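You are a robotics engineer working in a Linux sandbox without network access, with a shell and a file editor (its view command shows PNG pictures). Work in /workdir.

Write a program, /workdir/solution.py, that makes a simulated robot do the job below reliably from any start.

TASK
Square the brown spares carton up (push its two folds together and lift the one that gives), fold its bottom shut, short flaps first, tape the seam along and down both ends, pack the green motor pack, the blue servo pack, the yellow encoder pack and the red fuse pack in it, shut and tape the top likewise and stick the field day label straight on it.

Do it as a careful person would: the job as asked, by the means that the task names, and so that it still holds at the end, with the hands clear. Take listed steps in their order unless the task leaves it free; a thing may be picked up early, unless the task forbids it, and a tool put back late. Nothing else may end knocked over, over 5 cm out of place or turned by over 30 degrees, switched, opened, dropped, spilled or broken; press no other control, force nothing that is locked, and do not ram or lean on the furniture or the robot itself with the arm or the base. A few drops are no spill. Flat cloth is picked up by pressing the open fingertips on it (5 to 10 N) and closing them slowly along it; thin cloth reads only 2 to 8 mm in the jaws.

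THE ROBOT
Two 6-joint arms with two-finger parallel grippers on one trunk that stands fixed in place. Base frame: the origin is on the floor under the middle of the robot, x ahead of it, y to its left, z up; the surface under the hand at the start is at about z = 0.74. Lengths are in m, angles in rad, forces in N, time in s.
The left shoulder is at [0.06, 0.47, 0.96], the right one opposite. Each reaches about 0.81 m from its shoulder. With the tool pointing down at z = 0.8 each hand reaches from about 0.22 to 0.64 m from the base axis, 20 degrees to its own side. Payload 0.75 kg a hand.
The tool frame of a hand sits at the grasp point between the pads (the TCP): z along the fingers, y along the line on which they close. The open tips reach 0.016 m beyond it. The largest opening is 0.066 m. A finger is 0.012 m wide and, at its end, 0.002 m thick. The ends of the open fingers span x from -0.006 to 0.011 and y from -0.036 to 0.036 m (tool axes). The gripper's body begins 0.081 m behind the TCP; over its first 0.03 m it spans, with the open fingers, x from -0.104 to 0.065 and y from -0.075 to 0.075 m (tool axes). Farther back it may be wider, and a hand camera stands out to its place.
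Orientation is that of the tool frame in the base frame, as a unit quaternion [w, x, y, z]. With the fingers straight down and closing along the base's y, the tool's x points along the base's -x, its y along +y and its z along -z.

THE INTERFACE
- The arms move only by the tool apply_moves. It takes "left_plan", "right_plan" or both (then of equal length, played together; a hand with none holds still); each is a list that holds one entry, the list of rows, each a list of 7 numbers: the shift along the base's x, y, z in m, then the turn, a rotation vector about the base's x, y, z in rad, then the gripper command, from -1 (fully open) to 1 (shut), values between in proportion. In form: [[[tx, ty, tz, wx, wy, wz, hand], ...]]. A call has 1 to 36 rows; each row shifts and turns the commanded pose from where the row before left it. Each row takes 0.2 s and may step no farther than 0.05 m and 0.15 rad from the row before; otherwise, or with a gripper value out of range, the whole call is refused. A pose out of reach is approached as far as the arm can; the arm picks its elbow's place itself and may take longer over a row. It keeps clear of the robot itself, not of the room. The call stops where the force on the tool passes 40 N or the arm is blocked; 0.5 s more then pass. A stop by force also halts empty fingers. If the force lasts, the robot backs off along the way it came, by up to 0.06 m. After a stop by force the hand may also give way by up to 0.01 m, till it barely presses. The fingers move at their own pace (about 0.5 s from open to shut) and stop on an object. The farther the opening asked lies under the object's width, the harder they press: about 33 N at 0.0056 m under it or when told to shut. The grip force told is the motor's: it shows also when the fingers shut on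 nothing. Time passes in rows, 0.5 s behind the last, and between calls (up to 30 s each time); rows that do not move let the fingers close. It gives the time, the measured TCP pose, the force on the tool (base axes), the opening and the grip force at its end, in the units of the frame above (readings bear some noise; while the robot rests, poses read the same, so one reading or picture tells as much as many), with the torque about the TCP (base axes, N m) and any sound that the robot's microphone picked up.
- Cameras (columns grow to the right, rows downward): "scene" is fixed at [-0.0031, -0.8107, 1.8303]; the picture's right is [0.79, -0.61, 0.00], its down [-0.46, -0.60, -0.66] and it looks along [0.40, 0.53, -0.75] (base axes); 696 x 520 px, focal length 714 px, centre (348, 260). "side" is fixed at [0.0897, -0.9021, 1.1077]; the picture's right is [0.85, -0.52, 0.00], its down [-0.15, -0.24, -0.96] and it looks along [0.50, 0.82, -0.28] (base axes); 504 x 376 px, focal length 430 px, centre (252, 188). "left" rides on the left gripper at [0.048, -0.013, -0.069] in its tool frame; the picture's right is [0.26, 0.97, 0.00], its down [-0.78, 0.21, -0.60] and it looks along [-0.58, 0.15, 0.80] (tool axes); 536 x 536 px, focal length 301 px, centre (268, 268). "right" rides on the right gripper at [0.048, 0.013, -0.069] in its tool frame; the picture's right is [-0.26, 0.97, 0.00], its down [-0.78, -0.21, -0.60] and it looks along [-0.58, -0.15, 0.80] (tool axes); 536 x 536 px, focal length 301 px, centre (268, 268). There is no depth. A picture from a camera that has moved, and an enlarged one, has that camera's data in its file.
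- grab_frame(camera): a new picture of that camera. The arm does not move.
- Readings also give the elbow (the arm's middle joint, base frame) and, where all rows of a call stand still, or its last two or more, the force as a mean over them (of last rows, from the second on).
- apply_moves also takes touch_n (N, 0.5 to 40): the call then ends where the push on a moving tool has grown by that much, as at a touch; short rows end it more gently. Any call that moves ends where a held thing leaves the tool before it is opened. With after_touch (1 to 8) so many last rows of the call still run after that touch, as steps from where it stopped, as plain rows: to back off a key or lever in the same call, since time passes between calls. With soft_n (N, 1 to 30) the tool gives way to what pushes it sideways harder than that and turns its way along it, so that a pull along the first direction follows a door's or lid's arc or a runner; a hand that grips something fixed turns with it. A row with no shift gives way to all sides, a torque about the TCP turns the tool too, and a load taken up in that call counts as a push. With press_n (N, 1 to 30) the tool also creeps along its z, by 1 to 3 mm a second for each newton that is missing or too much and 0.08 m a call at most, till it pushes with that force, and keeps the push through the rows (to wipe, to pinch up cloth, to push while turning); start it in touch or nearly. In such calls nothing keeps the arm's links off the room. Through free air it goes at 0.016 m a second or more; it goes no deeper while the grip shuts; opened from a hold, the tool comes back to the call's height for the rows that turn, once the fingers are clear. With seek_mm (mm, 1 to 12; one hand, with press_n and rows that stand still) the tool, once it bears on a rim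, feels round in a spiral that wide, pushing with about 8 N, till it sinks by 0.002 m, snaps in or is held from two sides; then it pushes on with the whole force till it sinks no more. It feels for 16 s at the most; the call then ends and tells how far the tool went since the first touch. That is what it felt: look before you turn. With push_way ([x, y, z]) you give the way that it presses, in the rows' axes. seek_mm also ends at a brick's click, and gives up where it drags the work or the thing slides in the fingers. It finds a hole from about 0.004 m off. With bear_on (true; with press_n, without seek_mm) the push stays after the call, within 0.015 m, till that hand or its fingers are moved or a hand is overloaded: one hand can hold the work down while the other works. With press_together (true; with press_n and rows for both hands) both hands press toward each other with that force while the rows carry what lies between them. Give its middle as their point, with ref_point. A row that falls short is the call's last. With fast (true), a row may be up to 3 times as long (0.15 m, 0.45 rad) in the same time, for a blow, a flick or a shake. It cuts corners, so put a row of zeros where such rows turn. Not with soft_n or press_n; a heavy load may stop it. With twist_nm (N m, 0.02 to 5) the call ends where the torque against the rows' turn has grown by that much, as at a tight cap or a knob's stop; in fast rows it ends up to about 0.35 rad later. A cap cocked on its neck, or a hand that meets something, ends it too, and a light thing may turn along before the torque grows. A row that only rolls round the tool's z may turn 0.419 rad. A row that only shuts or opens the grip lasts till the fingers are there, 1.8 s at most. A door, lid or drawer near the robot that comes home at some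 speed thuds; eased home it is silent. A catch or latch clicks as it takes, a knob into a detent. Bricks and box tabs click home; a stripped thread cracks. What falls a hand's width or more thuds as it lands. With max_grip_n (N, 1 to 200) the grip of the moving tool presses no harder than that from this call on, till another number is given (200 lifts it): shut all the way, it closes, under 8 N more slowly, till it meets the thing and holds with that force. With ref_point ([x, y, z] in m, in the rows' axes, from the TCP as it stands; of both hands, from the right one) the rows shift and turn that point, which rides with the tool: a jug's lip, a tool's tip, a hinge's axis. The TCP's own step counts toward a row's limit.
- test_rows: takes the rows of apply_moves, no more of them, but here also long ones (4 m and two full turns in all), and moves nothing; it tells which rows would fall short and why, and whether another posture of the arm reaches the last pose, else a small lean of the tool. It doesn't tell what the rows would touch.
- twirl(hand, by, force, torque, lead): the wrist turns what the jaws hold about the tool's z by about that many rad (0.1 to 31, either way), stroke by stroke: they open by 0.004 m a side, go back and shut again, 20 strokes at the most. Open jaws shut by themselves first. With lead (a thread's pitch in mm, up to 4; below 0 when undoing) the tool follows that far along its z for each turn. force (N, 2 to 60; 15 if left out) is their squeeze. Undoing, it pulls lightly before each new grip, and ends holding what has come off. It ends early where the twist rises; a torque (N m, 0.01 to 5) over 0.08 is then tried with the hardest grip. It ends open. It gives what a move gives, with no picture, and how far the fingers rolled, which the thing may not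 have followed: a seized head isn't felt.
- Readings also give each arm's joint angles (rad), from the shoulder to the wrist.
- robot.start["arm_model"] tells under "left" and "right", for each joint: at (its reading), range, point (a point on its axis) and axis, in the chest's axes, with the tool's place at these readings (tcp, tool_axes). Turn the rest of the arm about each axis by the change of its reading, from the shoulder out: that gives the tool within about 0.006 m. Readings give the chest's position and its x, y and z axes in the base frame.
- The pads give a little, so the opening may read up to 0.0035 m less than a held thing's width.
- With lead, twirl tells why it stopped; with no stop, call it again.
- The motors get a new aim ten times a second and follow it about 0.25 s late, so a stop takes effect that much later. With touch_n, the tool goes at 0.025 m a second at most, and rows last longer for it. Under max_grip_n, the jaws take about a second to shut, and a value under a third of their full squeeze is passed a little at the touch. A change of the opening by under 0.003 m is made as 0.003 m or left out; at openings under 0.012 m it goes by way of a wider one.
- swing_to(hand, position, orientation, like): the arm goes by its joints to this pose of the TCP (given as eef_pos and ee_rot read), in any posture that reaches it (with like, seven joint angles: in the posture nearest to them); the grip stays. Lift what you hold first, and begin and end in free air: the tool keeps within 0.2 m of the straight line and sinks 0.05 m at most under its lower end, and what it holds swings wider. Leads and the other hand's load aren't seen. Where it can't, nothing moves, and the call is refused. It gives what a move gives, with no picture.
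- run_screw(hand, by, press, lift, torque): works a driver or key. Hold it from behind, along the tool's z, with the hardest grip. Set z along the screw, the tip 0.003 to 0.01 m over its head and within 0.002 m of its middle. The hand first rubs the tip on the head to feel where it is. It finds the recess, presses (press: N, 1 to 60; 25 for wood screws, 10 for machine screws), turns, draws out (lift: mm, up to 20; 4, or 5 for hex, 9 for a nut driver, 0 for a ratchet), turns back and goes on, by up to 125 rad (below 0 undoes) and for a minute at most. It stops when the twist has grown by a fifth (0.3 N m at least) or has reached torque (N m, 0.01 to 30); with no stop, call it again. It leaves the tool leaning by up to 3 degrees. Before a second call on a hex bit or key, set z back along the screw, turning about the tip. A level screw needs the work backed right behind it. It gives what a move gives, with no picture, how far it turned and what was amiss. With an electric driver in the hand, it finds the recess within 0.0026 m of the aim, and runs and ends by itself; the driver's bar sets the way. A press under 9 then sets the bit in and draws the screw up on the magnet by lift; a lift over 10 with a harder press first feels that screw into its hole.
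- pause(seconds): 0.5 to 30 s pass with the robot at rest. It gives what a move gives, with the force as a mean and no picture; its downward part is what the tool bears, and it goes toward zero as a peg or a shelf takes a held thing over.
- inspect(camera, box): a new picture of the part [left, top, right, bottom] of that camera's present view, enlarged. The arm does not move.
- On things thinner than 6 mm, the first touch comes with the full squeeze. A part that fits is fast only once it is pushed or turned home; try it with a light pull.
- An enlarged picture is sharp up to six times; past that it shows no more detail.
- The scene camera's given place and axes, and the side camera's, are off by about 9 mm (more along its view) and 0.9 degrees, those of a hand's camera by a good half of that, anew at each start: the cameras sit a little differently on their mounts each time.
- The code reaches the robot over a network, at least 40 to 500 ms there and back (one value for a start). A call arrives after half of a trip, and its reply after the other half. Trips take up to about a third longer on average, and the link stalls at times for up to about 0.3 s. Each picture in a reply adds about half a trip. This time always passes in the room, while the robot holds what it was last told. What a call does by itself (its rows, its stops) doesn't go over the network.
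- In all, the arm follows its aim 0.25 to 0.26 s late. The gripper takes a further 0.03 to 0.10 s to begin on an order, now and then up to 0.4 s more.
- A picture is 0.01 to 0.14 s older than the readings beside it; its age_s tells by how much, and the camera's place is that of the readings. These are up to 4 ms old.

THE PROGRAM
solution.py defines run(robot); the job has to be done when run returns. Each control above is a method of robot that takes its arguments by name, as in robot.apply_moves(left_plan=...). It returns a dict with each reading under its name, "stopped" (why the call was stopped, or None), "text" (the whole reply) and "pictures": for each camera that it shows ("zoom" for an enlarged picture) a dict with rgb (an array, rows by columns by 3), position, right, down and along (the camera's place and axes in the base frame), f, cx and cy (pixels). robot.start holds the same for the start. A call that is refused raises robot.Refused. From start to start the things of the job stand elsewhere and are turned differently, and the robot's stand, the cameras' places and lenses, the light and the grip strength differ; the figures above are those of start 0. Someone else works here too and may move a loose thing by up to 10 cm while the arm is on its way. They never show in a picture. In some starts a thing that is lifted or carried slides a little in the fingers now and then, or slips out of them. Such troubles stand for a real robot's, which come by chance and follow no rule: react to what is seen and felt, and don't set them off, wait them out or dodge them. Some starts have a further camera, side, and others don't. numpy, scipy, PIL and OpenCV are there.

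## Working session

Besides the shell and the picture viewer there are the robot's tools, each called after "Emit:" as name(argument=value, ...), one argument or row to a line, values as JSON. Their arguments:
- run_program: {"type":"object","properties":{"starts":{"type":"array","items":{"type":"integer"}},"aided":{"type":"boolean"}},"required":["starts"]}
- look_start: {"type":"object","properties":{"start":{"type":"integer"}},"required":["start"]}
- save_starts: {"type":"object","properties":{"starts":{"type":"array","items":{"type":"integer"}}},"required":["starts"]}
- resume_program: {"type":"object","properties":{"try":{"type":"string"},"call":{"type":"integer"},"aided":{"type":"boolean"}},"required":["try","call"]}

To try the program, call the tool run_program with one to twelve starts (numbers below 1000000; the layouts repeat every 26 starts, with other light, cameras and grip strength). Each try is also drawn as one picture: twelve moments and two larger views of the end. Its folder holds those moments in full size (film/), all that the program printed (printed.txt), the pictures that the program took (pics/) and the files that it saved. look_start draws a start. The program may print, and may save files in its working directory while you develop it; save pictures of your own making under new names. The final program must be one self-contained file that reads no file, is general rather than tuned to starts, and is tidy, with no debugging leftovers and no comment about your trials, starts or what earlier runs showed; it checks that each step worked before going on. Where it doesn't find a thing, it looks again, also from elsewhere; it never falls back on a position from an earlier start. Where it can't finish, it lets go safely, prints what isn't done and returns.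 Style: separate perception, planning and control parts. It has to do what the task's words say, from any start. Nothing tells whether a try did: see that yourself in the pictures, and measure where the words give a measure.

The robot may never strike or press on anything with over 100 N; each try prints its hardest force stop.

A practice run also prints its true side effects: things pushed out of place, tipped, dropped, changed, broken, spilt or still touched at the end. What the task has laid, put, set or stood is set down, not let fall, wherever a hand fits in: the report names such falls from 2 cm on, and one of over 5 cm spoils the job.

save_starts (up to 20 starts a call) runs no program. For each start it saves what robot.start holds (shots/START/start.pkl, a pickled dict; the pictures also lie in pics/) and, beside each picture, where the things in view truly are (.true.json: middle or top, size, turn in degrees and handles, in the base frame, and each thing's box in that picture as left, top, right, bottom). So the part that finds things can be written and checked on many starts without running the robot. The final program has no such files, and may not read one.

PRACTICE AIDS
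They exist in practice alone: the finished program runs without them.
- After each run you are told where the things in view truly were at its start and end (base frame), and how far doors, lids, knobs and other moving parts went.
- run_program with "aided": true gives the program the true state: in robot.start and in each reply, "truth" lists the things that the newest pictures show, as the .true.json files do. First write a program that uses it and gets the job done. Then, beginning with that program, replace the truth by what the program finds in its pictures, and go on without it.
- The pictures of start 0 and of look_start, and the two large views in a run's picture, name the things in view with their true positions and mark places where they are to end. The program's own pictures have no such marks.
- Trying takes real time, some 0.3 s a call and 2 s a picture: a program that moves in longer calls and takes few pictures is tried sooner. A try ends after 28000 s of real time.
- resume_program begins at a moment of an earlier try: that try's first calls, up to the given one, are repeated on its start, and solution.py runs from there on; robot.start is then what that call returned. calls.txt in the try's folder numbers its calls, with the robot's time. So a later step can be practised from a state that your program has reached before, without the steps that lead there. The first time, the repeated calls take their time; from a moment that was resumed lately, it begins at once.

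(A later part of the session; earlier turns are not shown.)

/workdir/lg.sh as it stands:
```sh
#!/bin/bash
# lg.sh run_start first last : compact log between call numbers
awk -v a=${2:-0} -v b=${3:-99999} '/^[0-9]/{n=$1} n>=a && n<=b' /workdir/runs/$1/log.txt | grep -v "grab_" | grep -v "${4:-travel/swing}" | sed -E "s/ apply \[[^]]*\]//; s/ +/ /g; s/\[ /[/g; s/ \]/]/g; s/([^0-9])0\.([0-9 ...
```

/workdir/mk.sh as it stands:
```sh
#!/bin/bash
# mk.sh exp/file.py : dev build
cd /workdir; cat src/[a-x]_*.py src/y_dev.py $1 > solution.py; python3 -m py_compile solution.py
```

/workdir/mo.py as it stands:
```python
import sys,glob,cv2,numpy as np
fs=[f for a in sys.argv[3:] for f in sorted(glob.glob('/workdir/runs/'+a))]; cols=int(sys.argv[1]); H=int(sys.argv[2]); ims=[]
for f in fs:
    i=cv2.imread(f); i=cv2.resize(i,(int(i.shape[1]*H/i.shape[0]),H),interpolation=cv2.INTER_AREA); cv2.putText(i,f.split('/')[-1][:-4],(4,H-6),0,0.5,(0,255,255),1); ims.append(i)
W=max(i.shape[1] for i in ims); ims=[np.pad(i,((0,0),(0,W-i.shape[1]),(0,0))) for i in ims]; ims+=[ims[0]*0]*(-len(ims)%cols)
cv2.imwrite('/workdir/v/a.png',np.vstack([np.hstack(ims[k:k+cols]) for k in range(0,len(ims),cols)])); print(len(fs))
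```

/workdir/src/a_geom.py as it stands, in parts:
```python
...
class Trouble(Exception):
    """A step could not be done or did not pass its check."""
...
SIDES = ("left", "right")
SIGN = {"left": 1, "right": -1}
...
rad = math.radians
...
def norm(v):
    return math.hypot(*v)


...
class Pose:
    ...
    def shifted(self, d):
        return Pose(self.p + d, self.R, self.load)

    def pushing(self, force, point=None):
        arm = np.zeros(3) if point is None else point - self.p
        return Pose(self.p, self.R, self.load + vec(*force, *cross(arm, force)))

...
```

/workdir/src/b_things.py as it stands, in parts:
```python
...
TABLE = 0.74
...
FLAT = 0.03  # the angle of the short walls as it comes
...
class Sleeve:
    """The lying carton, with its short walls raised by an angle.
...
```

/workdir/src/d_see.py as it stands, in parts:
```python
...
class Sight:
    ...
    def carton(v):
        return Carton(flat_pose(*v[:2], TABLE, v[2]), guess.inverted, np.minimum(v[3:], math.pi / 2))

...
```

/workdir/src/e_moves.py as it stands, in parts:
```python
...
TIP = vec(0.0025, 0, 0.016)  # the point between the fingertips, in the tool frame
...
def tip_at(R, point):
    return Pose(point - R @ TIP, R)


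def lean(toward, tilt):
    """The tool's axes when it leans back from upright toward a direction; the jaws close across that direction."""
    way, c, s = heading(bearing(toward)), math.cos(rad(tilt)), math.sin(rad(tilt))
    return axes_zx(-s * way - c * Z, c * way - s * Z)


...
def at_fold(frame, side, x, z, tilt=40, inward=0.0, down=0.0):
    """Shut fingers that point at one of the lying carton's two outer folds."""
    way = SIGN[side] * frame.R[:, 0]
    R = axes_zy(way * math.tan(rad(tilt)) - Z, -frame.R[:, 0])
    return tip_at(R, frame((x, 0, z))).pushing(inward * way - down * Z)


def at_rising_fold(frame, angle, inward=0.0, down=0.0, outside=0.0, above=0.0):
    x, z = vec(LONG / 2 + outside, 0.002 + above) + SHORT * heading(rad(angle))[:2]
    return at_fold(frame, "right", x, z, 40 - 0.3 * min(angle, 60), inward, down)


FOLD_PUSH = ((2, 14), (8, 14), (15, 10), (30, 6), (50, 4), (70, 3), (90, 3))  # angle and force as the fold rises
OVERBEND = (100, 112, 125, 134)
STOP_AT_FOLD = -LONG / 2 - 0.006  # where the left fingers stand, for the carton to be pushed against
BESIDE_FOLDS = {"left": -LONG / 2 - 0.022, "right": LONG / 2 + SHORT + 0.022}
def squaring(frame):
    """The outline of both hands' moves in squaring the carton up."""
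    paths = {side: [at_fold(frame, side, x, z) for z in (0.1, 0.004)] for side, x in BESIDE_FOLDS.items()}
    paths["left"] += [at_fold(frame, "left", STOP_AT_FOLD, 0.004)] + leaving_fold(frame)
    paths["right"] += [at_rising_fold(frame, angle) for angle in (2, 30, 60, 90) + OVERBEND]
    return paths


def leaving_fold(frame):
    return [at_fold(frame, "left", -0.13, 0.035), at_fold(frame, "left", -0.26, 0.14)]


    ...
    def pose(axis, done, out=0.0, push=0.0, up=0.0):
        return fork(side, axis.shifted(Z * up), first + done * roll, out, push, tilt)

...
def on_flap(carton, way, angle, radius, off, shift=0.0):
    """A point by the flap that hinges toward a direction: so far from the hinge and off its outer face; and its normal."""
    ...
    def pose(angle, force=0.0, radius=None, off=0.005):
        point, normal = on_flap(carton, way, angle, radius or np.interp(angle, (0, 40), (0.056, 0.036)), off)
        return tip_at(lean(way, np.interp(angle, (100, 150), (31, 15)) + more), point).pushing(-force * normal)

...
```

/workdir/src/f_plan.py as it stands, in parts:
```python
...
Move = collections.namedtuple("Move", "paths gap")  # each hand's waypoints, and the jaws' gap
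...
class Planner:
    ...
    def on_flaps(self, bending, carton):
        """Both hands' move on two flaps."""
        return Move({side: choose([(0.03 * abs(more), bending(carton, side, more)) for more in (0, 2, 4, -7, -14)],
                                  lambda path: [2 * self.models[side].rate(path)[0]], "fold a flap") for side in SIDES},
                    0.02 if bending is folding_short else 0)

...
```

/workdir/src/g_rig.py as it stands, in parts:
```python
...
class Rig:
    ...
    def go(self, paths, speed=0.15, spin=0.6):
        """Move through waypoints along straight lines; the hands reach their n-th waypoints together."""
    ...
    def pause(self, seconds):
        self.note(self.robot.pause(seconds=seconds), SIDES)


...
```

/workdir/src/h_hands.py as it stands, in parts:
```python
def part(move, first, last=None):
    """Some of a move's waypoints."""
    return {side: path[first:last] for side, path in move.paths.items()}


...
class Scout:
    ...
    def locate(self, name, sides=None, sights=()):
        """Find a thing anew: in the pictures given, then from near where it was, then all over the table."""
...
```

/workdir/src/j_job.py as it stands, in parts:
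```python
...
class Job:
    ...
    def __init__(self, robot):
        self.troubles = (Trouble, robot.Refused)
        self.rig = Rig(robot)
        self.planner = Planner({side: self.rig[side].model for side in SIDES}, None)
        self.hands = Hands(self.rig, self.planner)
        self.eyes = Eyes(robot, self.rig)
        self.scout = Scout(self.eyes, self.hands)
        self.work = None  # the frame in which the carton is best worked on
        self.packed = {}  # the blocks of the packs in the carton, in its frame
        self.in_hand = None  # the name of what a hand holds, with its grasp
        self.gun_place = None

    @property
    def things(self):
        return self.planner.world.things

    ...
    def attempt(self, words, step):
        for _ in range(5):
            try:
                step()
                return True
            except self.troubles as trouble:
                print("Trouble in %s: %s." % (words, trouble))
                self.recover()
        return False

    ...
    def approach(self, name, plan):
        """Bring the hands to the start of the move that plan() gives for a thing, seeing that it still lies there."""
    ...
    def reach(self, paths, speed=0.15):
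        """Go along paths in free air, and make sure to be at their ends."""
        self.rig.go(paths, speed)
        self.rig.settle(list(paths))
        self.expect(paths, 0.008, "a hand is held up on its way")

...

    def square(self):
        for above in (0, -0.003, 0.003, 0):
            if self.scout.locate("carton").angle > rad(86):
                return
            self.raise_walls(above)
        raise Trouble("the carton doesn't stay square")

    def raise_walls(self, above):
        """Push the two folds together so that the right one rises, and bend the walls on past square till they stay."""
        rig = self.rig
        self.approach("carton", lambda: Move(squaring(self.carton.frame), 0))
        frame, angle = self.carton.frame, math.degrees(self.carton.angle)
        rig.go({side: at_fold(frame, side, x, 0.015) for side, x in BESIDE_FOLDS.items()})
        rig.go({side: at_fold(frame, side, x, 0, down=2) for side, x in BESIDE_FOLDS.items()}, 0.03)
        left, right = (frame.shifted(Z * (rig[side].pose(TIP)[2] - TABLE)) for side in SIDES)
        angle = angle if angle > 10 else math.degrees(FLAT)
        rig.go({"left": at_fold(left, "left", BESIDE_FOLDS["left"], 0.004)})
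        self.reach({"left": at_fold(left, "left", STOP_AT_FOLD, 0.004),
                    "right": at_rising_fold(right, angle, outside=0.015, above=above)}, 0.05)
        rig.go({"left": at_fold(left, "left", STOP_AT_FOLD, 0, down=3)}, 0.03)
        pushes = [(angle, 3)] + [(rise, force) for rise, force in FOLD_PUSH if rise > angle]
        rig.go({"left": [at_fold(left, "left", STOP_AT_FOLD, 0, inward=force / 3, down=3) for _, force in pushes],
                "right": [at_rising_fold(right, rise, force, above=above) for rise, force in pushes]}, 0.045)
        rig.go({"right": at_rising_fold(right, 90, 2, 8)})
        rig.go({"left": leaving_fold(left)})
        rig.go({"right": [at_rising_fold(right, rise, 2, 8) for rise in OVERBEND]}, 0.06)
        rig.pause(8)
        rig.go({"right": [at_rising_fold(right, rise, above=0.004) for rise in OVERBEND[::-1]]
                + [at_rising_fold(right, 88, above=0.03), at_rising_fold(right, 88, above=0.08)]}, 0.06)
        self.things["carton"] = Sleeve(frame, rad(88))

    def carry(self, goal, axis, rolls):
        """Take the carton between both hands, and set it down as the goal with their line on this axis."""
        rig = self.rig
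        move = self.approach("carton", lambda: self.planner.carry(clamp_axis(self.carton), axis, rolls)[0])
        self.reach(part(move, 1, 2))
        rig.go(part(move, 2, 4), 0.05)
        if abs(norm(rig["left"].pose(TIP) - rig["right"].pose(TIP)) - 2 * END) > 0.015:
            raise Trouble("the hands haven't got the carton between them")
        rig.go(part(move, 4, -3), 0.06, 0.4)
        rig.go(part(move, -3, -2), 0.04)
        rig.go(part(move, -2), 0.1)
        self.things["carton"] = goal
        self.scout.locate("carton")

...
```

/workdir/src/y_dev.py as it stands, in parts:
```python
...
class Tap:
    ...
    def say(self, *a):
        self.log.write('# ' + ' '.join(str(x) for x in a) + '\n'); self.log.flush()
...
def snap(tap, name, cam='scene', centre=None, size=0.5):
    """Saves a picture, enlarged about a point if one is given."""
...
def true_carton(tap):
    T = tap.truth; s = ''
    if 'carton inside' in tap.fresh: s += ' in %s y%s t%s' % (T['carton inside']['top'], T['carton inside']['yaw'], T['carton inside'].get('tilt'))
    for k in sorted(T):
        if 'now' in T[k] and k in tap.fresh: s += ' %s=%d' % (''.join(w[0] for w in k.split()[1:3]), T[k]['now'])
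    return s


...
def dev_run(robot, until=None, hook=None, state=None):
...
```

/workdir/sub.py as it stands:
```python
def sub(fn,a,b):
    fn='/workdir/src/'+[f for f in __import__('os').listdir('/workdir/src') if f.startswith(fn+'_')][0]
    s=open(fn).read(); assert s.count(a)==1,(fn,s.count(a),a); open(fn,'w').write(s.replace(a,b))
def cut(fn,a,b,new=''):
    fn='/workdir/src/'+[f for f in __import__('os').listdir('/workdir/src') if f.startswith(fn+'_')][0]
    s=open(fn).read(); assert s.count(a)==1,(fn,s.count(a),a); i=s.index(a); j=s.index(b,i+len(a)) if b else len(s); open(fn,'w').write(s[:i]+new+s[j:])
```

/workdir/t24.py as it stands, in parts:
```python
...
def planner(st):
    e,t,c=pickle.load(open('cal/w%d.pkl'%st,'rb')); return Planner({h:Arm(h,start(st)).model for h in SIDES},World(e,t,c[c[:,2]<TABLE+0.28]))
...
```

Emit:
resume_program(
  try="080_start4",
  call=178,
  aided=true,
)

```text
start 4: the program ran to its end; ended at 398 s after 32 calls; force stops 0; side effects: sp carton is still touched; sp carton back is still touched; picture: runs/081_start4/film.png
truly, at the start (base frame, m): brown spares carton middle [0.477, -0.269, 0.742], turned -110.0 degrees; green motor pack middle [0.358, 0.073, 0.76], turned 117.0 degrees; brown spares carton inside top [0.435, -0.254, 0.818], turned -110.0 degrees; blue servo pack middle [0.44, -0.06, 0.757], turned 81.0 degrees; yellow encoder pack middle [0.45, 0.128, 0.759], turned 82.0 degrees; red fuse pack middle [0.325, -0.104, 0.752], turned 60.0 degrees; field day label middle [0.581, -0.025, 0.815], turned -64.0 degrees; brown spares carton back bottom flap middle [0.342, -0.38, 0.751], turned to 0.0 degrees (shut 90.0, open 0.0); brown spares carton back wall middle [0.426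, -0.41, 0.751], turned to 178.0 degrees (shut 90.0, open 0.0); brown spares carton right bottom flap middle [0.334, -0.415, 0.744], turned to -0.0 degrees (shut 90.0, open 0.0); brown spares carton right wall middle [0.414, -0.444, 0.744], turned to 2.0 degrees (shut 90.0, open 0.0); brown spares carton front bottom flap middle [0.393, -0.239, 0.742], turned to 0.0 degrees (shut 90.0, open 0.0); brown spares carton back top flap middle [0.509, -0.44, 0.751], turned to 0.0 degrees (shut 90.0, open 0.0); brown spares carton left bottom flap middle [0.409, -0.207, 0.748], turned to 0.0 degrees (shut 90.0, open 0.0); brown spares carton left wall middle [0.489, -0.236, 0.748], turned to 2.0 degrees (shut 90.0, open 0.0); brown spares carton right top flap middle [0.494, -0.472, 0.744], turned to -0.0 degrees (shut 90.0, open 0.0)
truly, at the end (base frame, m): brown spares carton middle [0.399, -0.194, 0.756], turned -78.0 degrees; green motor pack middle [0.378, 0.24, 0.76], turned 145.0 degrees; brown spares carton inside top [0.354, -0.193, 0.833], turned -78.0 degrees; blue servo pack middle [0.48, 0.3, 0.757], turned -22.0 degrees; yellow encoder pack middle [0.45, 0.128, 0.759], turned 82.0 degrees; red fuse pack middle [0.36, 0.359, 0.752], turned -21.0 degrees; field day label middle [0.581, -0.025, 0.815], turned -64.0 degrees; brown spares carton left wall middle [0.391, -0.156, 0.769], turned to 10.7 degrees (shut 90.0, open 0.0); brown spares carton right wall middle [0.436, -0.371, 0.795], turned to 10.7 degrees (shut 90.0, open 0.0); brown spares carton left bottom flap middle [0.308, -0.173, 0.769], turned to 0.2 degrees (shut 90.0, open 0.0); brown spares carton left top flap middle [0.475, -0.139, 0.769], turned to 0.0 degrees (shut 90.0, open 0.0); brown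 spares carton back wall middle [0.428, -0.333, 0.808], turned to 169.3 degrees (shut 90.0, open 0.0); brown spares carton right bottom flap middle [0.353, -0.388, 0.795], turned to 0.0 degrees (shut 90.0, open 0.0); brown spares carton front bottom flap middle [0.312, -0.212, 0.757], turned to 0.1 degrees (shut 90.0, open 0.0); brown spares carton back top flap middle [0.515, -0.315, 0.807], turned to 0.4 degrees (shut 90.0, open 0.0); brown spares carton front top flap middle [0.486, -0.176, 0.757], turned to 0.1 degrees (shut 90.0, open 0.0)
truly, parts that move: brown spares carton back bottom flap turns from 90 (shut) to 0 (open) degrees: 0 at the start, 0 to 0 on the way, 0 at the end; brown spares carton back wall turns from 90 (shut) to 0 (open) degrees: 178 at the start, 169.3 to 178 on the way, 169.3 at the end; brown spares carton right bottom flap turns from 90 (shut) to 0 (open) degrees: -0 at the start, -0 to -0 on the way, 0 at the end; brown spares carton right wall turns from 90 (shut) to 0 (open) degrees: 2 at the start, 2 to 10.7 on the way, 10.7 at the end; brown spares carton front bottom flap turns from 90 (shut) to 0 (open) degrees: 0 at the start, 0 to 0.1 on the way, 0.1 at the end; brown spares carton back top flap turns from 90 (shut) to 0 (open) degrees: 0 at the start, 0 to 0.6 on the way, 0.4 at the end; brown spares carton left bottom flap turns from 90 (shut) to 0 (open) degrees: 0 at the start, 0 to 0.4 on the way, 0.2 at the end; brown spares carton left wall turns from 90 (shut) to 0 (open) degrees: 2 at the start, 2 to 10.7 on the way, 10.7 at the end
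```

```bash
cd /workdir; r=$(ls runs | tail -1); W=230 ./lg.sh $r 185 260 "travel/swing\|travel/set_jaws\|inspe\|grab_\|settle"; python3 mo.py 4 330 "$r/s_*"
```

```text
190 378s _run_code/dev_run/hook |l p[.37 -.067 .769] e[0 -1 2] f[-2 3 1] g0 |r p[.474 -.49 .77] e[2 -1 3] f[-3 1 1] g0
191 379s _run_code/dev_run/hook |l p[.369 -.068 .755] e[-1 -2 3] f[-5 9 9] g0 |r p[.472 -.49 .753] e[1 -1 1] f[-7 0 8] g0
192 380s _run_code/dev_run/hook |l p[.37 -.067 .758] e[1 -1 -1] f[1 -2 -2] g0
193 382s dev_run/hook/reach |l p[.374 -.082 .762] e[1 -1 3] f[-3 5 1] g0 |r p[.468 -.48 .756] e[-2 1 -3] f[4 -2 -2] g0
195 384s _run_code/dev_run/hook |l p[.371 -.082 .754] e[-3 0 -1] f[-3 7 15] g0
196 385s _run_code/dev_run/hook |l p[.372 -.082 .755] e[-2 0 0] f[-1 3 3] g0 |r p[.465 -.462 .762] e[-2 5 2] f[5 -3 -3] g0
# 1.7188733853924696 in [.353, -.209, .819] y-77.0 tNone bt=0 bw=178 fb=0 ft=0 lb=0 lt=0 lw=2 rb=0 rw=2 [array([-116.1, -1.8, 2.7]), array([254.6, -.6, 9.4])]
199 388s _run_code/dev_run/hook |l p[.375 -.08 .754] e[1 1 -1] f[-6 15 5] g0 |r p[.46 -.462 .764] e[-7 5 3] f[4 -14 1] g0
# 2 in [.353, -.206, .819] y-78.0 tNone bt=0 bw=177 fb=0 ft=0 lb=0 lt=0 lw=2 rb=0 rw=2 [array([-117.3, 1.4, 2.]), array([253.5, -5.8, 11.6])]
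202 391s _run_code/dev_run/hook |l p[.379 -.079 .755] e[5 3 0] f[-5 13 1] g0 |r p[.461 -.459 .782] e[-5 6 5] f[7 -13 -2] g0
# 8 in [.356, -.204, .819] y-79.0 tNone bt=0 bw=170 fb=0 ft=0 lb=0 lt=0 lw=9 rb=0 rw=9 [array([-117.8, 5.8, 2.8]), array([251. , -3.6, 29.4])]
205 393s _run_code/dev_run/hook |l p[.379 -.078 .755] e[5 3 0] f[0 4 9] g0 |r p[.461 -.456 .797] e[-4 5 2] f[6 -9 -2] g0
# 15 in [.355, -.201, .822] y-78.0 tNone bt=0 bw=169 fb=0 ft=0 lb=0 lt=0 lw=10 rb=0 rw=10 [array([-117.9, 5.7, 2.6]), array([249. , -3.2, 44.6])]
208 396s _run_code/dev_run/hook |l p[.378 -.079 .755] e[4 3 0] f[0 4 9] g0 |r p[.459 -.449 .836] e[-2 -3 4] f[6 -8 0] g0
# 30 in [.354, -.193, .833] y-78.0 tNone bt=0 bw=169 fb=0 ft=0 lb=0 lt=0 lw=10 rb=0 rw=10 [array([-117.9, 4.9, 2.9]), array([242.7, -2.6, 82.])]
10
```

View /workdir/v/a.png

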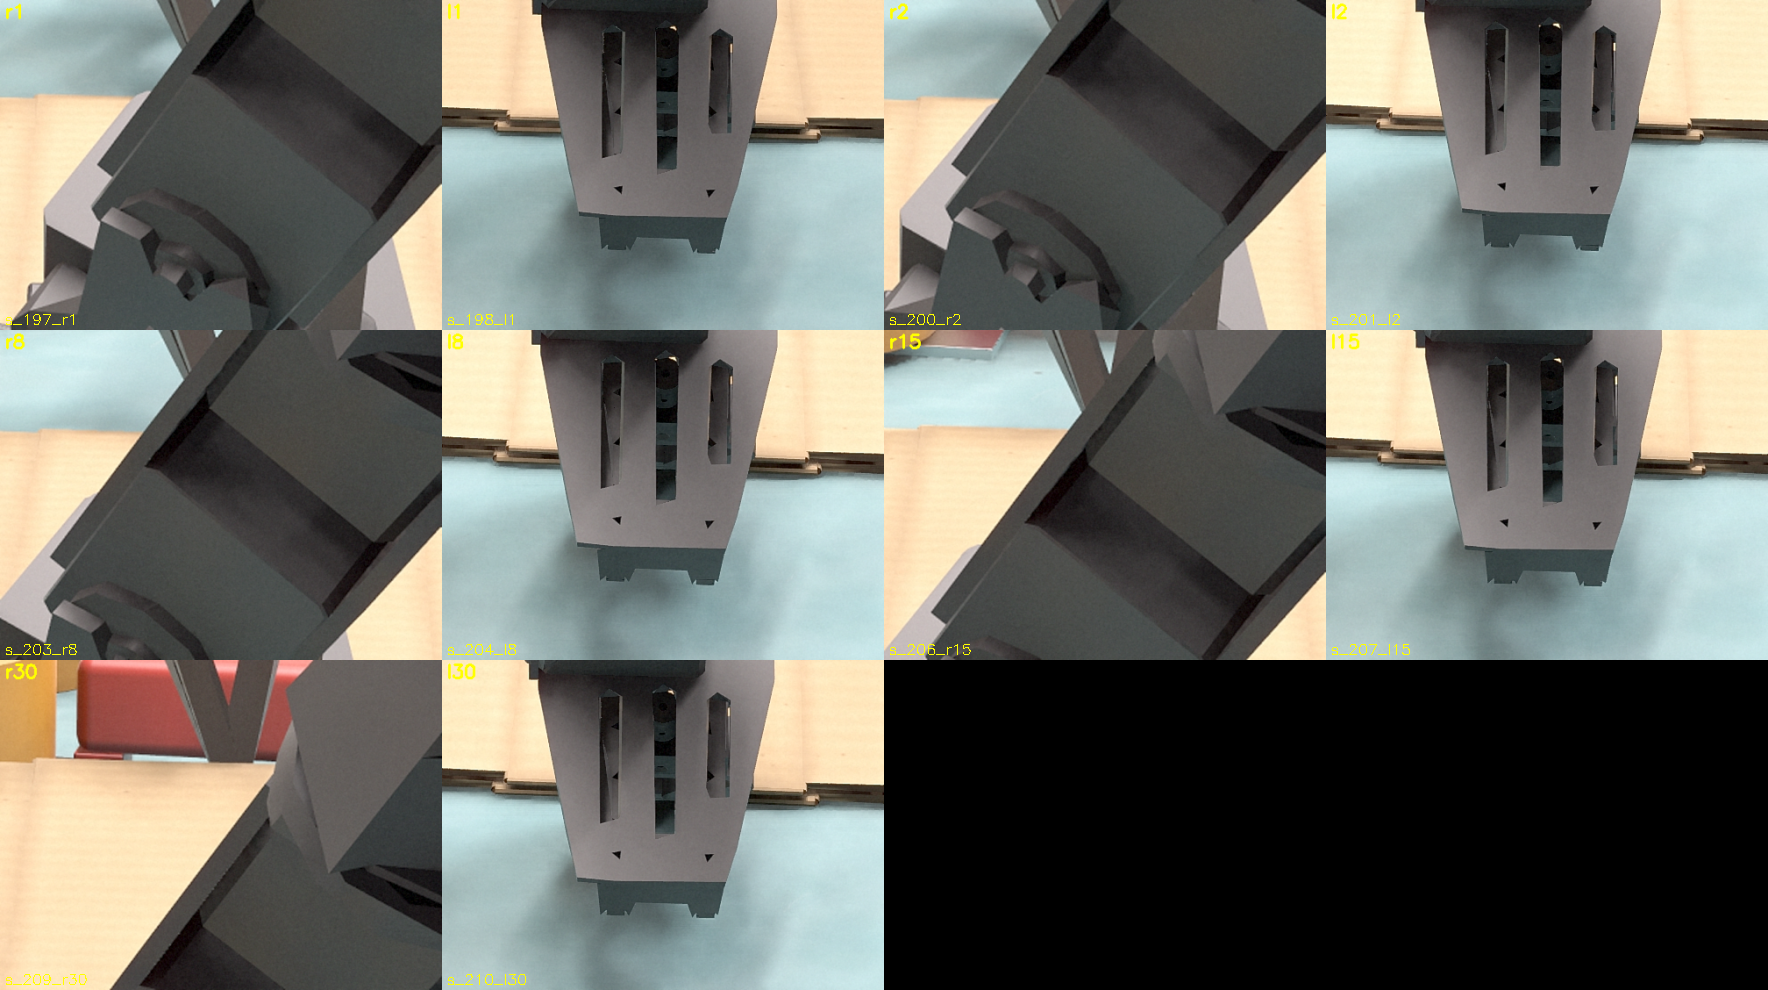

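```bash
cd /workdir; cat > /tmp/ed4.py <<'EOF'
from sub import *
sub('e','''FOLD_PUSH = ((2, 14), (8, 14), (15, 10), (30, 6), (50, 4), (70, 3), (90, 3))  # angle and force as the fold rises''',
'''FOLD_PUSH = {2: 18, 8: 18, 15: 17, 30: 12, 50: 7, 70: 4, 90: 3}  # the force with which the fold is pushed at each angle''')
cut('j','    def square(self):','    def carry(self','''    def square(self):
        if self.scout.locate("carton").angle < rad(86):
            self.raise_walls((0.001, 0.004, -0.002)[self.tries % 3])
            if self.scout.locate("carton").angle < rad(86):
                raise Trouble("the carton doesn't stay square")

    def raise_walls(self, above):
        """Push the two folds together so that the right one rises, and bend the walls on past square till they stay."""
        def push(forces, speed):
            """Push with these forces at these angles; returns how far apart the fingertips then are."""
            rig.go({"left": [at_fold(left, "left", STOP_AT_FOLD, 0, inward=force / 3, down=3) for force in forces.values()],
                    "right": [at_rising_fold(right, rise, force, above=above) for rise, force in forces.items()]}, speed)
            return norm(rig["left"].pose(TIP) - rig["right"].pose(TIP))

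        def rising(low, high):
            return {rise: force for rise, force in FOLD_PUSH.items() if low < rise <= high}

        rig = self.rig
        self.approach("carton", lambda: Move(squaring(self.carton.frame), 0))
        frame, angle = self.carton.frame, math.degrees(self.carton.angle if self.carton.angle > rad(20) else FLAT)
        rig.go({side: at_fold(frame, side, x, 0.015) for side, x in BESIDE_FOLDS.items()})
        rig.go({side: at_fold(frame, side, x, 0, down=2) for side, x in BESIDE_FOLDS.items()}, 0.03)
        left, right = (frame.shifted(Z * (rig[side].pose(TIP)[2] - TABLE)) for side in SIDES)
        rig.go({"left": at_fold(left, "left", BESIDE_FOLDS["left"], 0.004)})
        self.reach({"left": at_fold(left, "left", STOP_AT_FOLD, 0.004),
                    "right": at_rising_fold(right, angle, outside=0.015, above=above)}, 0.05)
        rig.go({"left": at_fold(left, "left", STOP_AT_FOLD, 0, down=3)}, 0.03)
        span = push({angle: 3, **rising(angle, 2)}, 0.04)
        if angle < 20 and span - push(rising(2, 30), 0.02) < 0.005:
            push({2: 6, angle: 0}, 0.04)
            raise Trouble("the fold doesn't give")
        push(rising(max(angle, 30), 90) or {90: 3}, 0.045)
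        rig.go({"right": at_rising_fold(right, 90, 2, 8)})
        rig.go({"left": leaving_fold(left)})
        rig.go({"right": [at_rising_fold(right, rise, 2, 8) for rise in OVERBEND]}, 0.06)
        rig.pause(8)
        rig.go({"right": [at_rising_fold(right, rise, above=0.004) for rise in OVERBEND[::-1]]
                + [at_rising_fold(right, 88, above=0.03), at_rising_fold(right, 88, above=0.08)]}, 0.06)
        self.things["carton"] = Sleeve(frame, rad(88))

''')
sub('j','''        for _ in range(5):
            try:
                step()''','''        for self.tries in range(5):
            try:
                step()''')
sub('j','''        self.gun_place = None
''','''        self.gun_place = None
        self.tries = 0  # how often the present step has been begun before
''')
EOF
python3 /tmp/ed4.py; cat > exp/q2.py <<'EOF'
def hook(job,tap):
    self=job; rig=job.rig
    move = self.approach("carton", lambda: self.planner.on_flaps(folding_short, self.carton))
    self.reach(part(move, 1, 2))
    for k in range(2,9):
        rig.go(part(move,k,k+1),0.045); snap(tap,'k%d'%k,'scene',job.carton.frame((0,0,0.15)),0.5); tap.say(k,true_carton(tap))
    return True
def run(robot):
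    dev_run(robot, hook=hook, state='080_start15:187')
EOF
./mk.sh exp/q2.py
```

```text
(no output)
```

Emit:
resume_program(
  try="080_start15",
  call=187,
  aided=true,
)

```text
start 15: the program ran to its end; ended at 371 s after 24 calls; force stops 0; side effects: sp carton right is still touched; sp carton back is still touched; picture: runs/082_start15/film.png
truly, at the start (base frame, m): green motor pack middle [0.463, 0.279, 0.76], turned 97.0 degrees; brown spares carton inside top [0.451, -0.144, 0.818], turned -90.0 degrees; blue servo pack middle [0.451, 0.054, 0.757], turned -174.0 degrees; yellow encoder pack middle [0.348, 0.034, 0.759], turned -38.0 degrees; red fuse pack middle [0.338, 0.136, 0.752], turned -7.0 degrees; field day label middle [0.597, 0.104, 0.815], turned -89.0 degrees; brown spares carton front bottom flap middle [0.407, -0.144, 0.742], turned to 0.0 degrees (shut 90.0, open 0.0); brown spares carton back bottom flap middle [0.406, -0.294, 0.751], turned to 0.0 degrees (shut 90.0, open 0.0); brown spares carton left bottom flap middle [0.411, -0.109, 0.748], turned to 0.0 degrees (shut 90.0, open 0.0); brown spares carton right bottom flap middle [0.41, -0.329, 0.744], turned to -0.0 degrees (shut 90.0, open 0.0); brown spares carton back wall middle [0.495, -0.295, 0.751], turned to 178.0 degrees (shut 90.0, open 0.0); brown spares carton left wall middle [0.496, -0.11, 0.748], turned to 2.0 degrees (shut 90.0, open 0.0); brown spares carton right wall middle [0.495, -0.33, 0.744], turned to 2.0 degrees (shut 90.0, open 0.0); brown spares carton left top flap middle [0.58, -0.11, 0.748], turned to 0.0 degrees (shut 90.0, open 0.0); brown spares carton front top flap middle [0.584, -0.145, 0.742], turned to 0.0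 degrees (shut 90.0, open 0.0); brown spares carton back top flap middle [0.584, -0.295, 0.751], turned to 0.0 degrees (shut 90.0, open 0.0)
truly, at the end (base frame, m): brown spares carton middle [0.295, -0.246, 0.866], turned -29.0 degrees; green motor pack middle [0.471, 0.34, 0.76], turned -151.0 degrees; brown spares carton inside top [0.332, -0.179, 0.911], turned -29.0 degrees; blue servo pack middle [0.551, 0.442, 0.757], turned 176.0 degrees; yellow encoder pack middle [0.351, 0.34, 0.759], turned -23.0 degrees; red fuse pack middle [0.434, 0.424, 0.752], turned 173.0 degrees; field day label middle [0.597, 0.104, 0.815], turned -89.0 degrees; brown spares carton right bottom flap middle [0.459, -0.264, 0.951], turned to -0.0 degrees (shut 90.0, open 0.0); brown spares carton right wall middle [0.46, -0.264, 0.866], turned to 56.3 degrees (shut 90.0, open 0.0); brown spares carton left bottom flap middle [0.266, -0.155, 0.951], turned to 1.4 degrees (shut 90.0, open 0.0); brown spares carton left wall middle [0.265, -0.155, 0.866], turned to 56.3 degrees (shut 90.0, open 0.0); brown spares carton back bottom flap middle [0.43, -0.173, 0.955], turned to -0.2 degrees (shut 90.0, open 0.0); brown spares carton back wall middle [0.43, -0.173, 0.866], turned to 123.7 degrees (shut 90.0, open 0.0); brown spares carton right top flap middle [0.459, -0.264, 0.782], turned to -0.0 degrees (shut 90.0, open 0.0); brown spares carton front bottom flap middle [0.295, -0.246, 0.955], turned to 0.1 degrees (shut 90.0, open 0.0); brown spares carton left top flap middle [0.265, -0.155, 0.781], turned to -0.0 degrees (shut 90.0, open 0.0)
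truly, parts that move: brown spares carton front bottom flap turns from 90 (shut) to 0 (open) degrees: 0 at the start, 0 to 0.1 on the way, 0.1 at the end; brown spares carton back bottom flap turns from 90 (shut) to 0 (open) degrees: 0 at the start, -0.2 to 0 on the way, -0.2 at the end; brown spares carton left bottom flap turns from 90 (shut) to 0 (open) degrees: 0 at the start, 0 to 3.7 on the way, 1.4 at the end; brown spares carton right bottom flap turns from 90 (shut) to 0 (open) degrees: -0 at the start, -0 to -0 on the way, -0 at the end; brown spares carton back wall turns from 90 (shut) to 0 (open) degrees: 178 at the start, 45 to 178 on the way, 123.7 at the end; brown spares carton left wall turns from 90 (shut) to 0 (open) degrees: 2 at the start, 2 to 135 on the way, 56.3 at the end; brown spares carton right wall turns from 90 (shut) to 0 (open) degrees: 2 at the start, 2 to 135 on the way, 56.3 at the end; brown spares carton left top flap turns from 90 (shut) to 0 (open) degrees: 0 at the start, 0 to 0 on the way, -0 at the end
```

```bash
cd /workdir; r=$(ls runs | tail -1); W=230 ./lg.sh $r 185 260 "travel/swing\|travel/set_jaws\|inspe\|grab_\|settle"; python3 mo.py 4 330 "$r/s_*"
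```

```text
195 359s dev_run/hook/reach |l p[.315 -.057 .98] e[-1 2 2] f[1 -2 2] g20 |r p[.464 -.303 .981] e[-1 -2 2] f[0 0 1] g20
198 363s _run_code/dev_run/hook |l p[.315 -.059 .978] e[0 -1 0] f[-2 5 -1] g20 |r p[.464 -.302 .916] e[-2 1 0] f[-1 0 1] g20
# 2 in [.384, -.173, .911] y-59.0 tNone bb=0 bw=91 fb=0 lb=0 lt=0 lw=88 rb=0 rt=0 rw=88
200 364s _run_code/dev_run/hook |l p[.325 -.075 .983] e[-1 -1 -1] f[-4 7 -1] g20 |r p[.452 -.283 .914] e[-2 2 -2] f[6 1 -1] g20
# 3 in [.384, -.176, .911] y-57.0 tNone bb=0 bt=0 bw=91 fb=0 lb=2 lw=88 rb=0 rt=0 rw=88
202 366s _run_code/dev_run/hook |l p[.331 -.087 .974] e[-2 -1 -1] f[-3 7 0] g20 |r p[.452 -.284 .914] e[-2 1 -2] f[6 1 -1] g20
# 4 in [.346, -.183, .911] y-40.0 tNone bb=0 bt=0 bw=108 fb=0 lb=3 lw=71 rb=0 rt=0 rw=71
204 367s _run_code/dev_run/hook |l p[.34 -.094 .961] e[2 -1 -3] f[-4 7 0] g20 |r p[.452 -.283 .914] e[-2 1 -2] f[6 0 -1] g20
# 5 in [.335, -.185, .911] y-34.0 tNone bb=0 bt=0 bw=114 fb=0 lb=2 lw=65 rb=0 rt=0 rw=65
206 368s _run_code/dev_run/hook |l p[.341 -.098 .943] e[0 0 -12] f[-3 6 1] g20 |r p[.452 -.283 .914] e[-2 1 -2] f[5 0 -2] g20
# 6 in [.334, -.182, .911] y-32.0 tNone bb=0 bt=0 bw=117 fb=0 lb=2 lw=62 rb=0 rt=0 rw=62
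208 369s _run_code/dev_run/hook |l p[.343 -.102 .933] e[-1 2 -15] f[-4 8 2] g20 |r p[.452 -.284 .914] e[-3 1 -2] f[4 0 -2] g20
# 7 in [.334, -.18, .911] y-30.0 tNone bb=0 bw=120 fb=0 lb=1 lt=0 lw=59 rb=0 rt=0 rw=59
210 370s _run_code/dev_run/hook |l p[.344 -.107 .931] e[-3 1 -8] f[-3 6 8] g20 |r p[.452 -.284 .914] e[-3 1 -2] f[5 0 -1] g20
# 8 in [.332, -.179, .911] y-29.0 tNone bb=0 bw=123 fb=0 lb=1 lt=0 lw=56 rb=0 rt=0 rw=56
7
```

View /workdir/v/a.png

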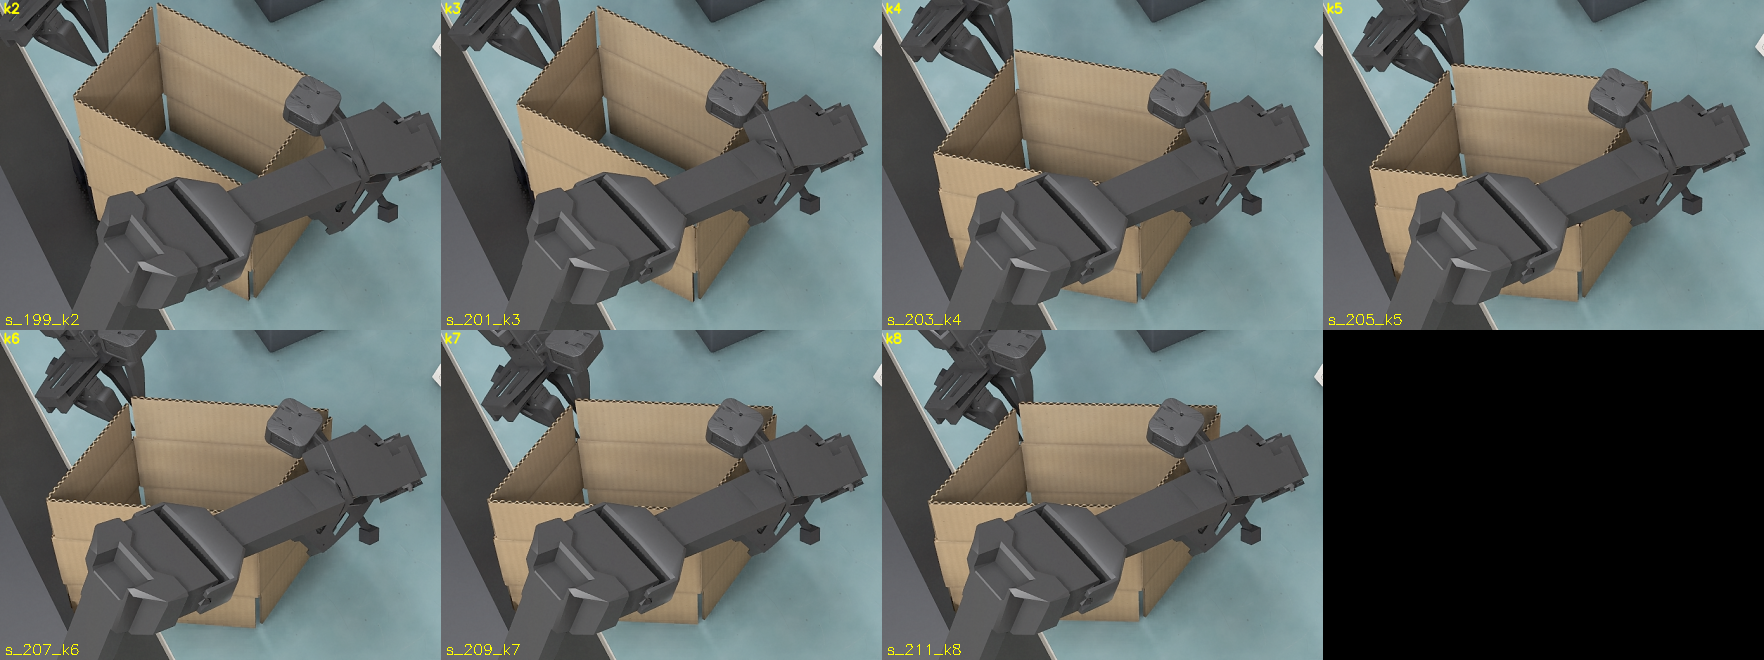

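```bash
cd /workdir; cat > exp/q2.py <<'EOF'
def sym(carton, side, more):
    way = SIGN[side] * carton.frame.R[:, 1]
    def pose(angle, force=0.0):
        point, normal = on_flap(carton, way, angle, np.interp(angle, (0, 40), (0.056, 0.036)), 0.005)
        return tip_at(lean(way, np.interp(angle, (100, 150), (31, 15)) + more), point).pushing(-force * normal)
    return ([pose(-20).shifted(Z * 0.08), pose(-20)] + [pose(angle, np.interp(angle, (0, 53), (0, 7))) for angle in np.linspace(0, 156, 11)]
            + [pose(100), pose(55), pose(55).shifted(Z * 0.09)])
def hook(job,tap):
    self=job; rig=job.rig
    move = self.approach("carton", lambda: self.planner.on_flaps(sym, self.carton)._replace(gap=0.02))
    self.reach(part(move, 1, 2))
    for k in range(2,8):
        rig.go(part(move,k,k+1),0.045); snap(tap,'k%d'%k,'scene',job.carton.frame((0,0,0.15)),0.5); tap.say(k,true_carton(tap))
    return True
def run(robot):
    dev_run(robot, hook=hook, state='080_start15:187')
EOF
./mk.sh exp/q2.py
```

```text
(no output)
```

Emit:
resume_program(
  try="080_start15",
  call=187,
  aided=true,
)

```text
start 15: the program ran to its end; ended at 369 s after 22 calls; force stops 0; side effects: sp carton right is still touched; sp carton left bottom is still touched; sp carton right bottom is still touched; picture: runs/083_start15/film.png
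truly, at the start (base frame, m): green motor pack middle [0.463, 0.279, 0.76], turned 97.0 degrees; brown spares carton inside top [0.451, -0.144, 0.818], turned -90.0 degrees; blue servo pack middle [0.451, 0.054, 0.757], turned -174.0 degrees; yellow encoder pack middle [0.348, 0.034, 0.759], turned -38.0 degrees; red fuse pack middle [0.338, 0.136, 0.752], turned -7.0 degrees; field day label middle [0.597, 0.104, 0.815], turned -89.0 degrees; brown spares carton front bottom flap middle [0.407, -0.144, 0.742], turned to 0.0 degrees (shut 90.0, open 0.0); brown spares carton back bottom flap middle [0.406, -0.294, 0.751], turned to 0.0 degrees (shut 90.0, open 0.0); brown spares carton left bottom flap middle [0.411, -0.109, 0.748], turned to 0.0 degrees (shut 90.0, open 0.0); brown spares carton right bottom flap middle [0.41, -0.329, 0.744], turned to -0.0 degrees (shut 90.0, open 0.0); brown spares carton back wall middle [0.495, -0.295, 0.751], turned to 178.0 degrees (shut 90.0, open 0.0); brown spares carton left wall middle [0.496, -0.11, 0.748], turned to 2.0 degrees (shut 90.0, open 0.0); brown spares carton right wall middle [0.495, -0.33, 0.744], turned to 2.0 degrees (shut 90.0, open 0.0); brown spares carton left top flap middle [0.58, -0.11, 0.748], turned to 0.0 degrees (shut 90.0, open 0.0); brown spares carton front top flap middle [0.584, -0.145, 0.742], turned to 0.0 degrees (shut 90.0, open 0.0); brown spares carton back top flap middle [0.584, -0.295, 0.751], turned to 0.0 degrees (shut 90.0, open 0.0)
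truly, at the end (base frame, m): brown spares carton middle [0.32, -0.215, 0.866], turned -55.0 degrees; green motor pack middle [0.471, 0.34, 0.76], turned -151.0 degrees; brown spares carton inside top [0.382, -0.17, 0.911], turned -55.0 degrees; blue servo pack middle [0.551, 0.442, 0.757], turned 176.0 degrees; yellow encoder pack middle [0.351, 0.34, 0.759], turned -23.0 degrees; red fuse pack middle [0.434, 0.424, 0.752], turned 173.0 degrees; field day label middle [0.597, 0.104, 0.815], turned -89.0 degrees; brown spares carton left bottom flap middle [0.34, -0.115, 0.924], turned to 73.8 degrees (shut 90.0, open 0.0); brown spares carton right bottom flap middle [0.447, -0.262, 0.951], turned to 7.4 degrees (shut 90.0, open 0.0); brown spares carton right wall middle [0.45, -0.266, 0.866], turned to 85.9 degrees (shut 90.0, open 0.0); brown spares carton left wall middle [0.321, -0.083, 0.866], turned to 85.9 degrees (shut 90.0, open 0.0); brown spares carton front bottom flap middle [0.316, -0.217, 0.955], turned to -6.3 degrees (shut 90.0, open 0.0); brown spares carton back bottom flap middle [0.451, -0.134, 0.955], turned to 0.0 degrees (shut 90.0, open 0.0); brown spares carton back wall middle [0.451, -0.134, 0.866], turned to 94.1 degrees (shut 90.0, open 0.0); brown spares carton right top flap middle [0.45, -0.266, 0.781], turned to -0.0 degrees (shut 90.0, open 0.0); brown spares carton left top flap middle [0.321, -0.083, 0.781], turned to -0.0 degrees (shut 90.0, open 0.0)
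truly, parts that move: brown spares carton front bottom flap turns from 90 (shut) to 0 (open) degrees: 0 at the start, -9.8 to 0.1 on the way, -6.3 at the end; brown spares carton back bottom flap turns from 90 (shut) to 0 (open) degrees: 0 at the start, 0 to 0 on the way, 0 at the end; brown spares carton left bottom flap turns from 90 (shut) to 0 (open) degrees: 0 at the start, 0 to 73.8 on the way, 73.8 at the end; brown spares carton right bottom flap turns from 90 (shut) to 0 (open) degrees: -0 at the start, -0 to 19.5 on the way, 7.4 at the end; brown spares carton back wall turns from 90 (shut) to 0 (open) degrees: 178 at the start, 91.5 to 178 on the way, 94.1 at the end; brown spares carton left wall turns from 90 (shut) to 0 (open) degrees: 2 at the start, 2 to 88.5 on the way, 85.9 at the end; brown spares carton right wall turns from 90 (shut) to 0 (open) degrees: 2 at the start, 2 to 88.5 on the way, 85.9 at the end; brown spares carton left top flap turns from 90 (shut) to 0 (open) degrees: 0 at the start, 0 to 0 on the way, -0 at the end
```

```bash
cd /workdir; r=$(ls runs | tail -1); W=230 ./lg.sh $r 185 260 "travel/swing\|travel/set_jaws\|inspe\|grab_\|settle"; python3 mo.py 3 300 "$r/s_*"
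```

```text
195 359s dev_run/hook/reach |l p[.314 -.057 .981] e[-2 1 2] f[1 -2 2] g20 |r p[.464 -.303 .981] e[0 -2 3] f[0 0 1] g20
198 362s _run_code/dev_run/hook |l p[.325 -.074 .981] e[-1 1 -2] f[-3 7 -1] g20 |r p[.453 -.284 .98] e[-2 1 -4] f[6 0 0] g20
# 2 in [.386, -.177, .911] y-58.0 tNone bb=0 bw=91 fb=0 lb=0 lt=0 lw=88 rb=0 rt=0 rw=88
200 363s _run_code/dev_run/hook |l p[.331 -.086 .974] e[-1 0 -2] f[-5 9 1] g20 |r p[.448 -.28 .972] e[0 -6 -4] f[8 -2 1] g20
# 3 in [.385, -.179, .911] y-57.0 tNone bb=0 bw=91 fb=0 lb=13 lt=0 lw=88 rb=10 rt=0 rw=88
202 365s _run_code/dev_run/hook |l p[.336 -.095 .965] e[-1 -2 0] f[-5 9 3] g20 |r p[.446 -.277 .962] e[3 -11 -3] f[5 -6 4] g20
# 4 in [.385, -.179, .911] y-57.0 tNone bb=0 bw=91 fb=0 lb=30 lt=0 lw=88 rb=18 rt=0 rw=88
204 366s _run_code/dev_run/hook |l p[.339 -.099 .953] e[-2 -1 -3] f[-6 9 6] g20 |r p[.442 -.272 .951] e[2 -11 -5] f[5 -7 4] g20
# 5 in [.383, -.164, .911] y-53.0 tNone bb=0 bw=95 fb=-3 lb=53 lt=0 lw=84 rb=18 rt=0 rw=84
206 367s _run_code/dev_run/hook |l p[.34 -.103 .948] e[-4 1 -1] f[-11 19 15] g20 |r p[.442 -.275 .941] e[6 -19 -8] f[6 -10 6] g20
# 6 in [.383, -.163, .911] y-53.0 tNone bb=0 bw=96 fb=-8 lb=64 lt=0 lw=83 rb=19 rt=0 rw=83
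208 368s _run_code/dev_run/hook |l p[.341 -.106 .946] e[-5 2 7] f[-11 19 19] g20 |r p[.445 -.282 .928] e[11 -31 -12] f[8 -9 0] g20
# 7 in [.382, -.17, .911] y-55.0 tNone bb=0 bw=94 fb=-6 lb=73 lt=0 lw=85 rb=7 rt=0 rw=85
6
```

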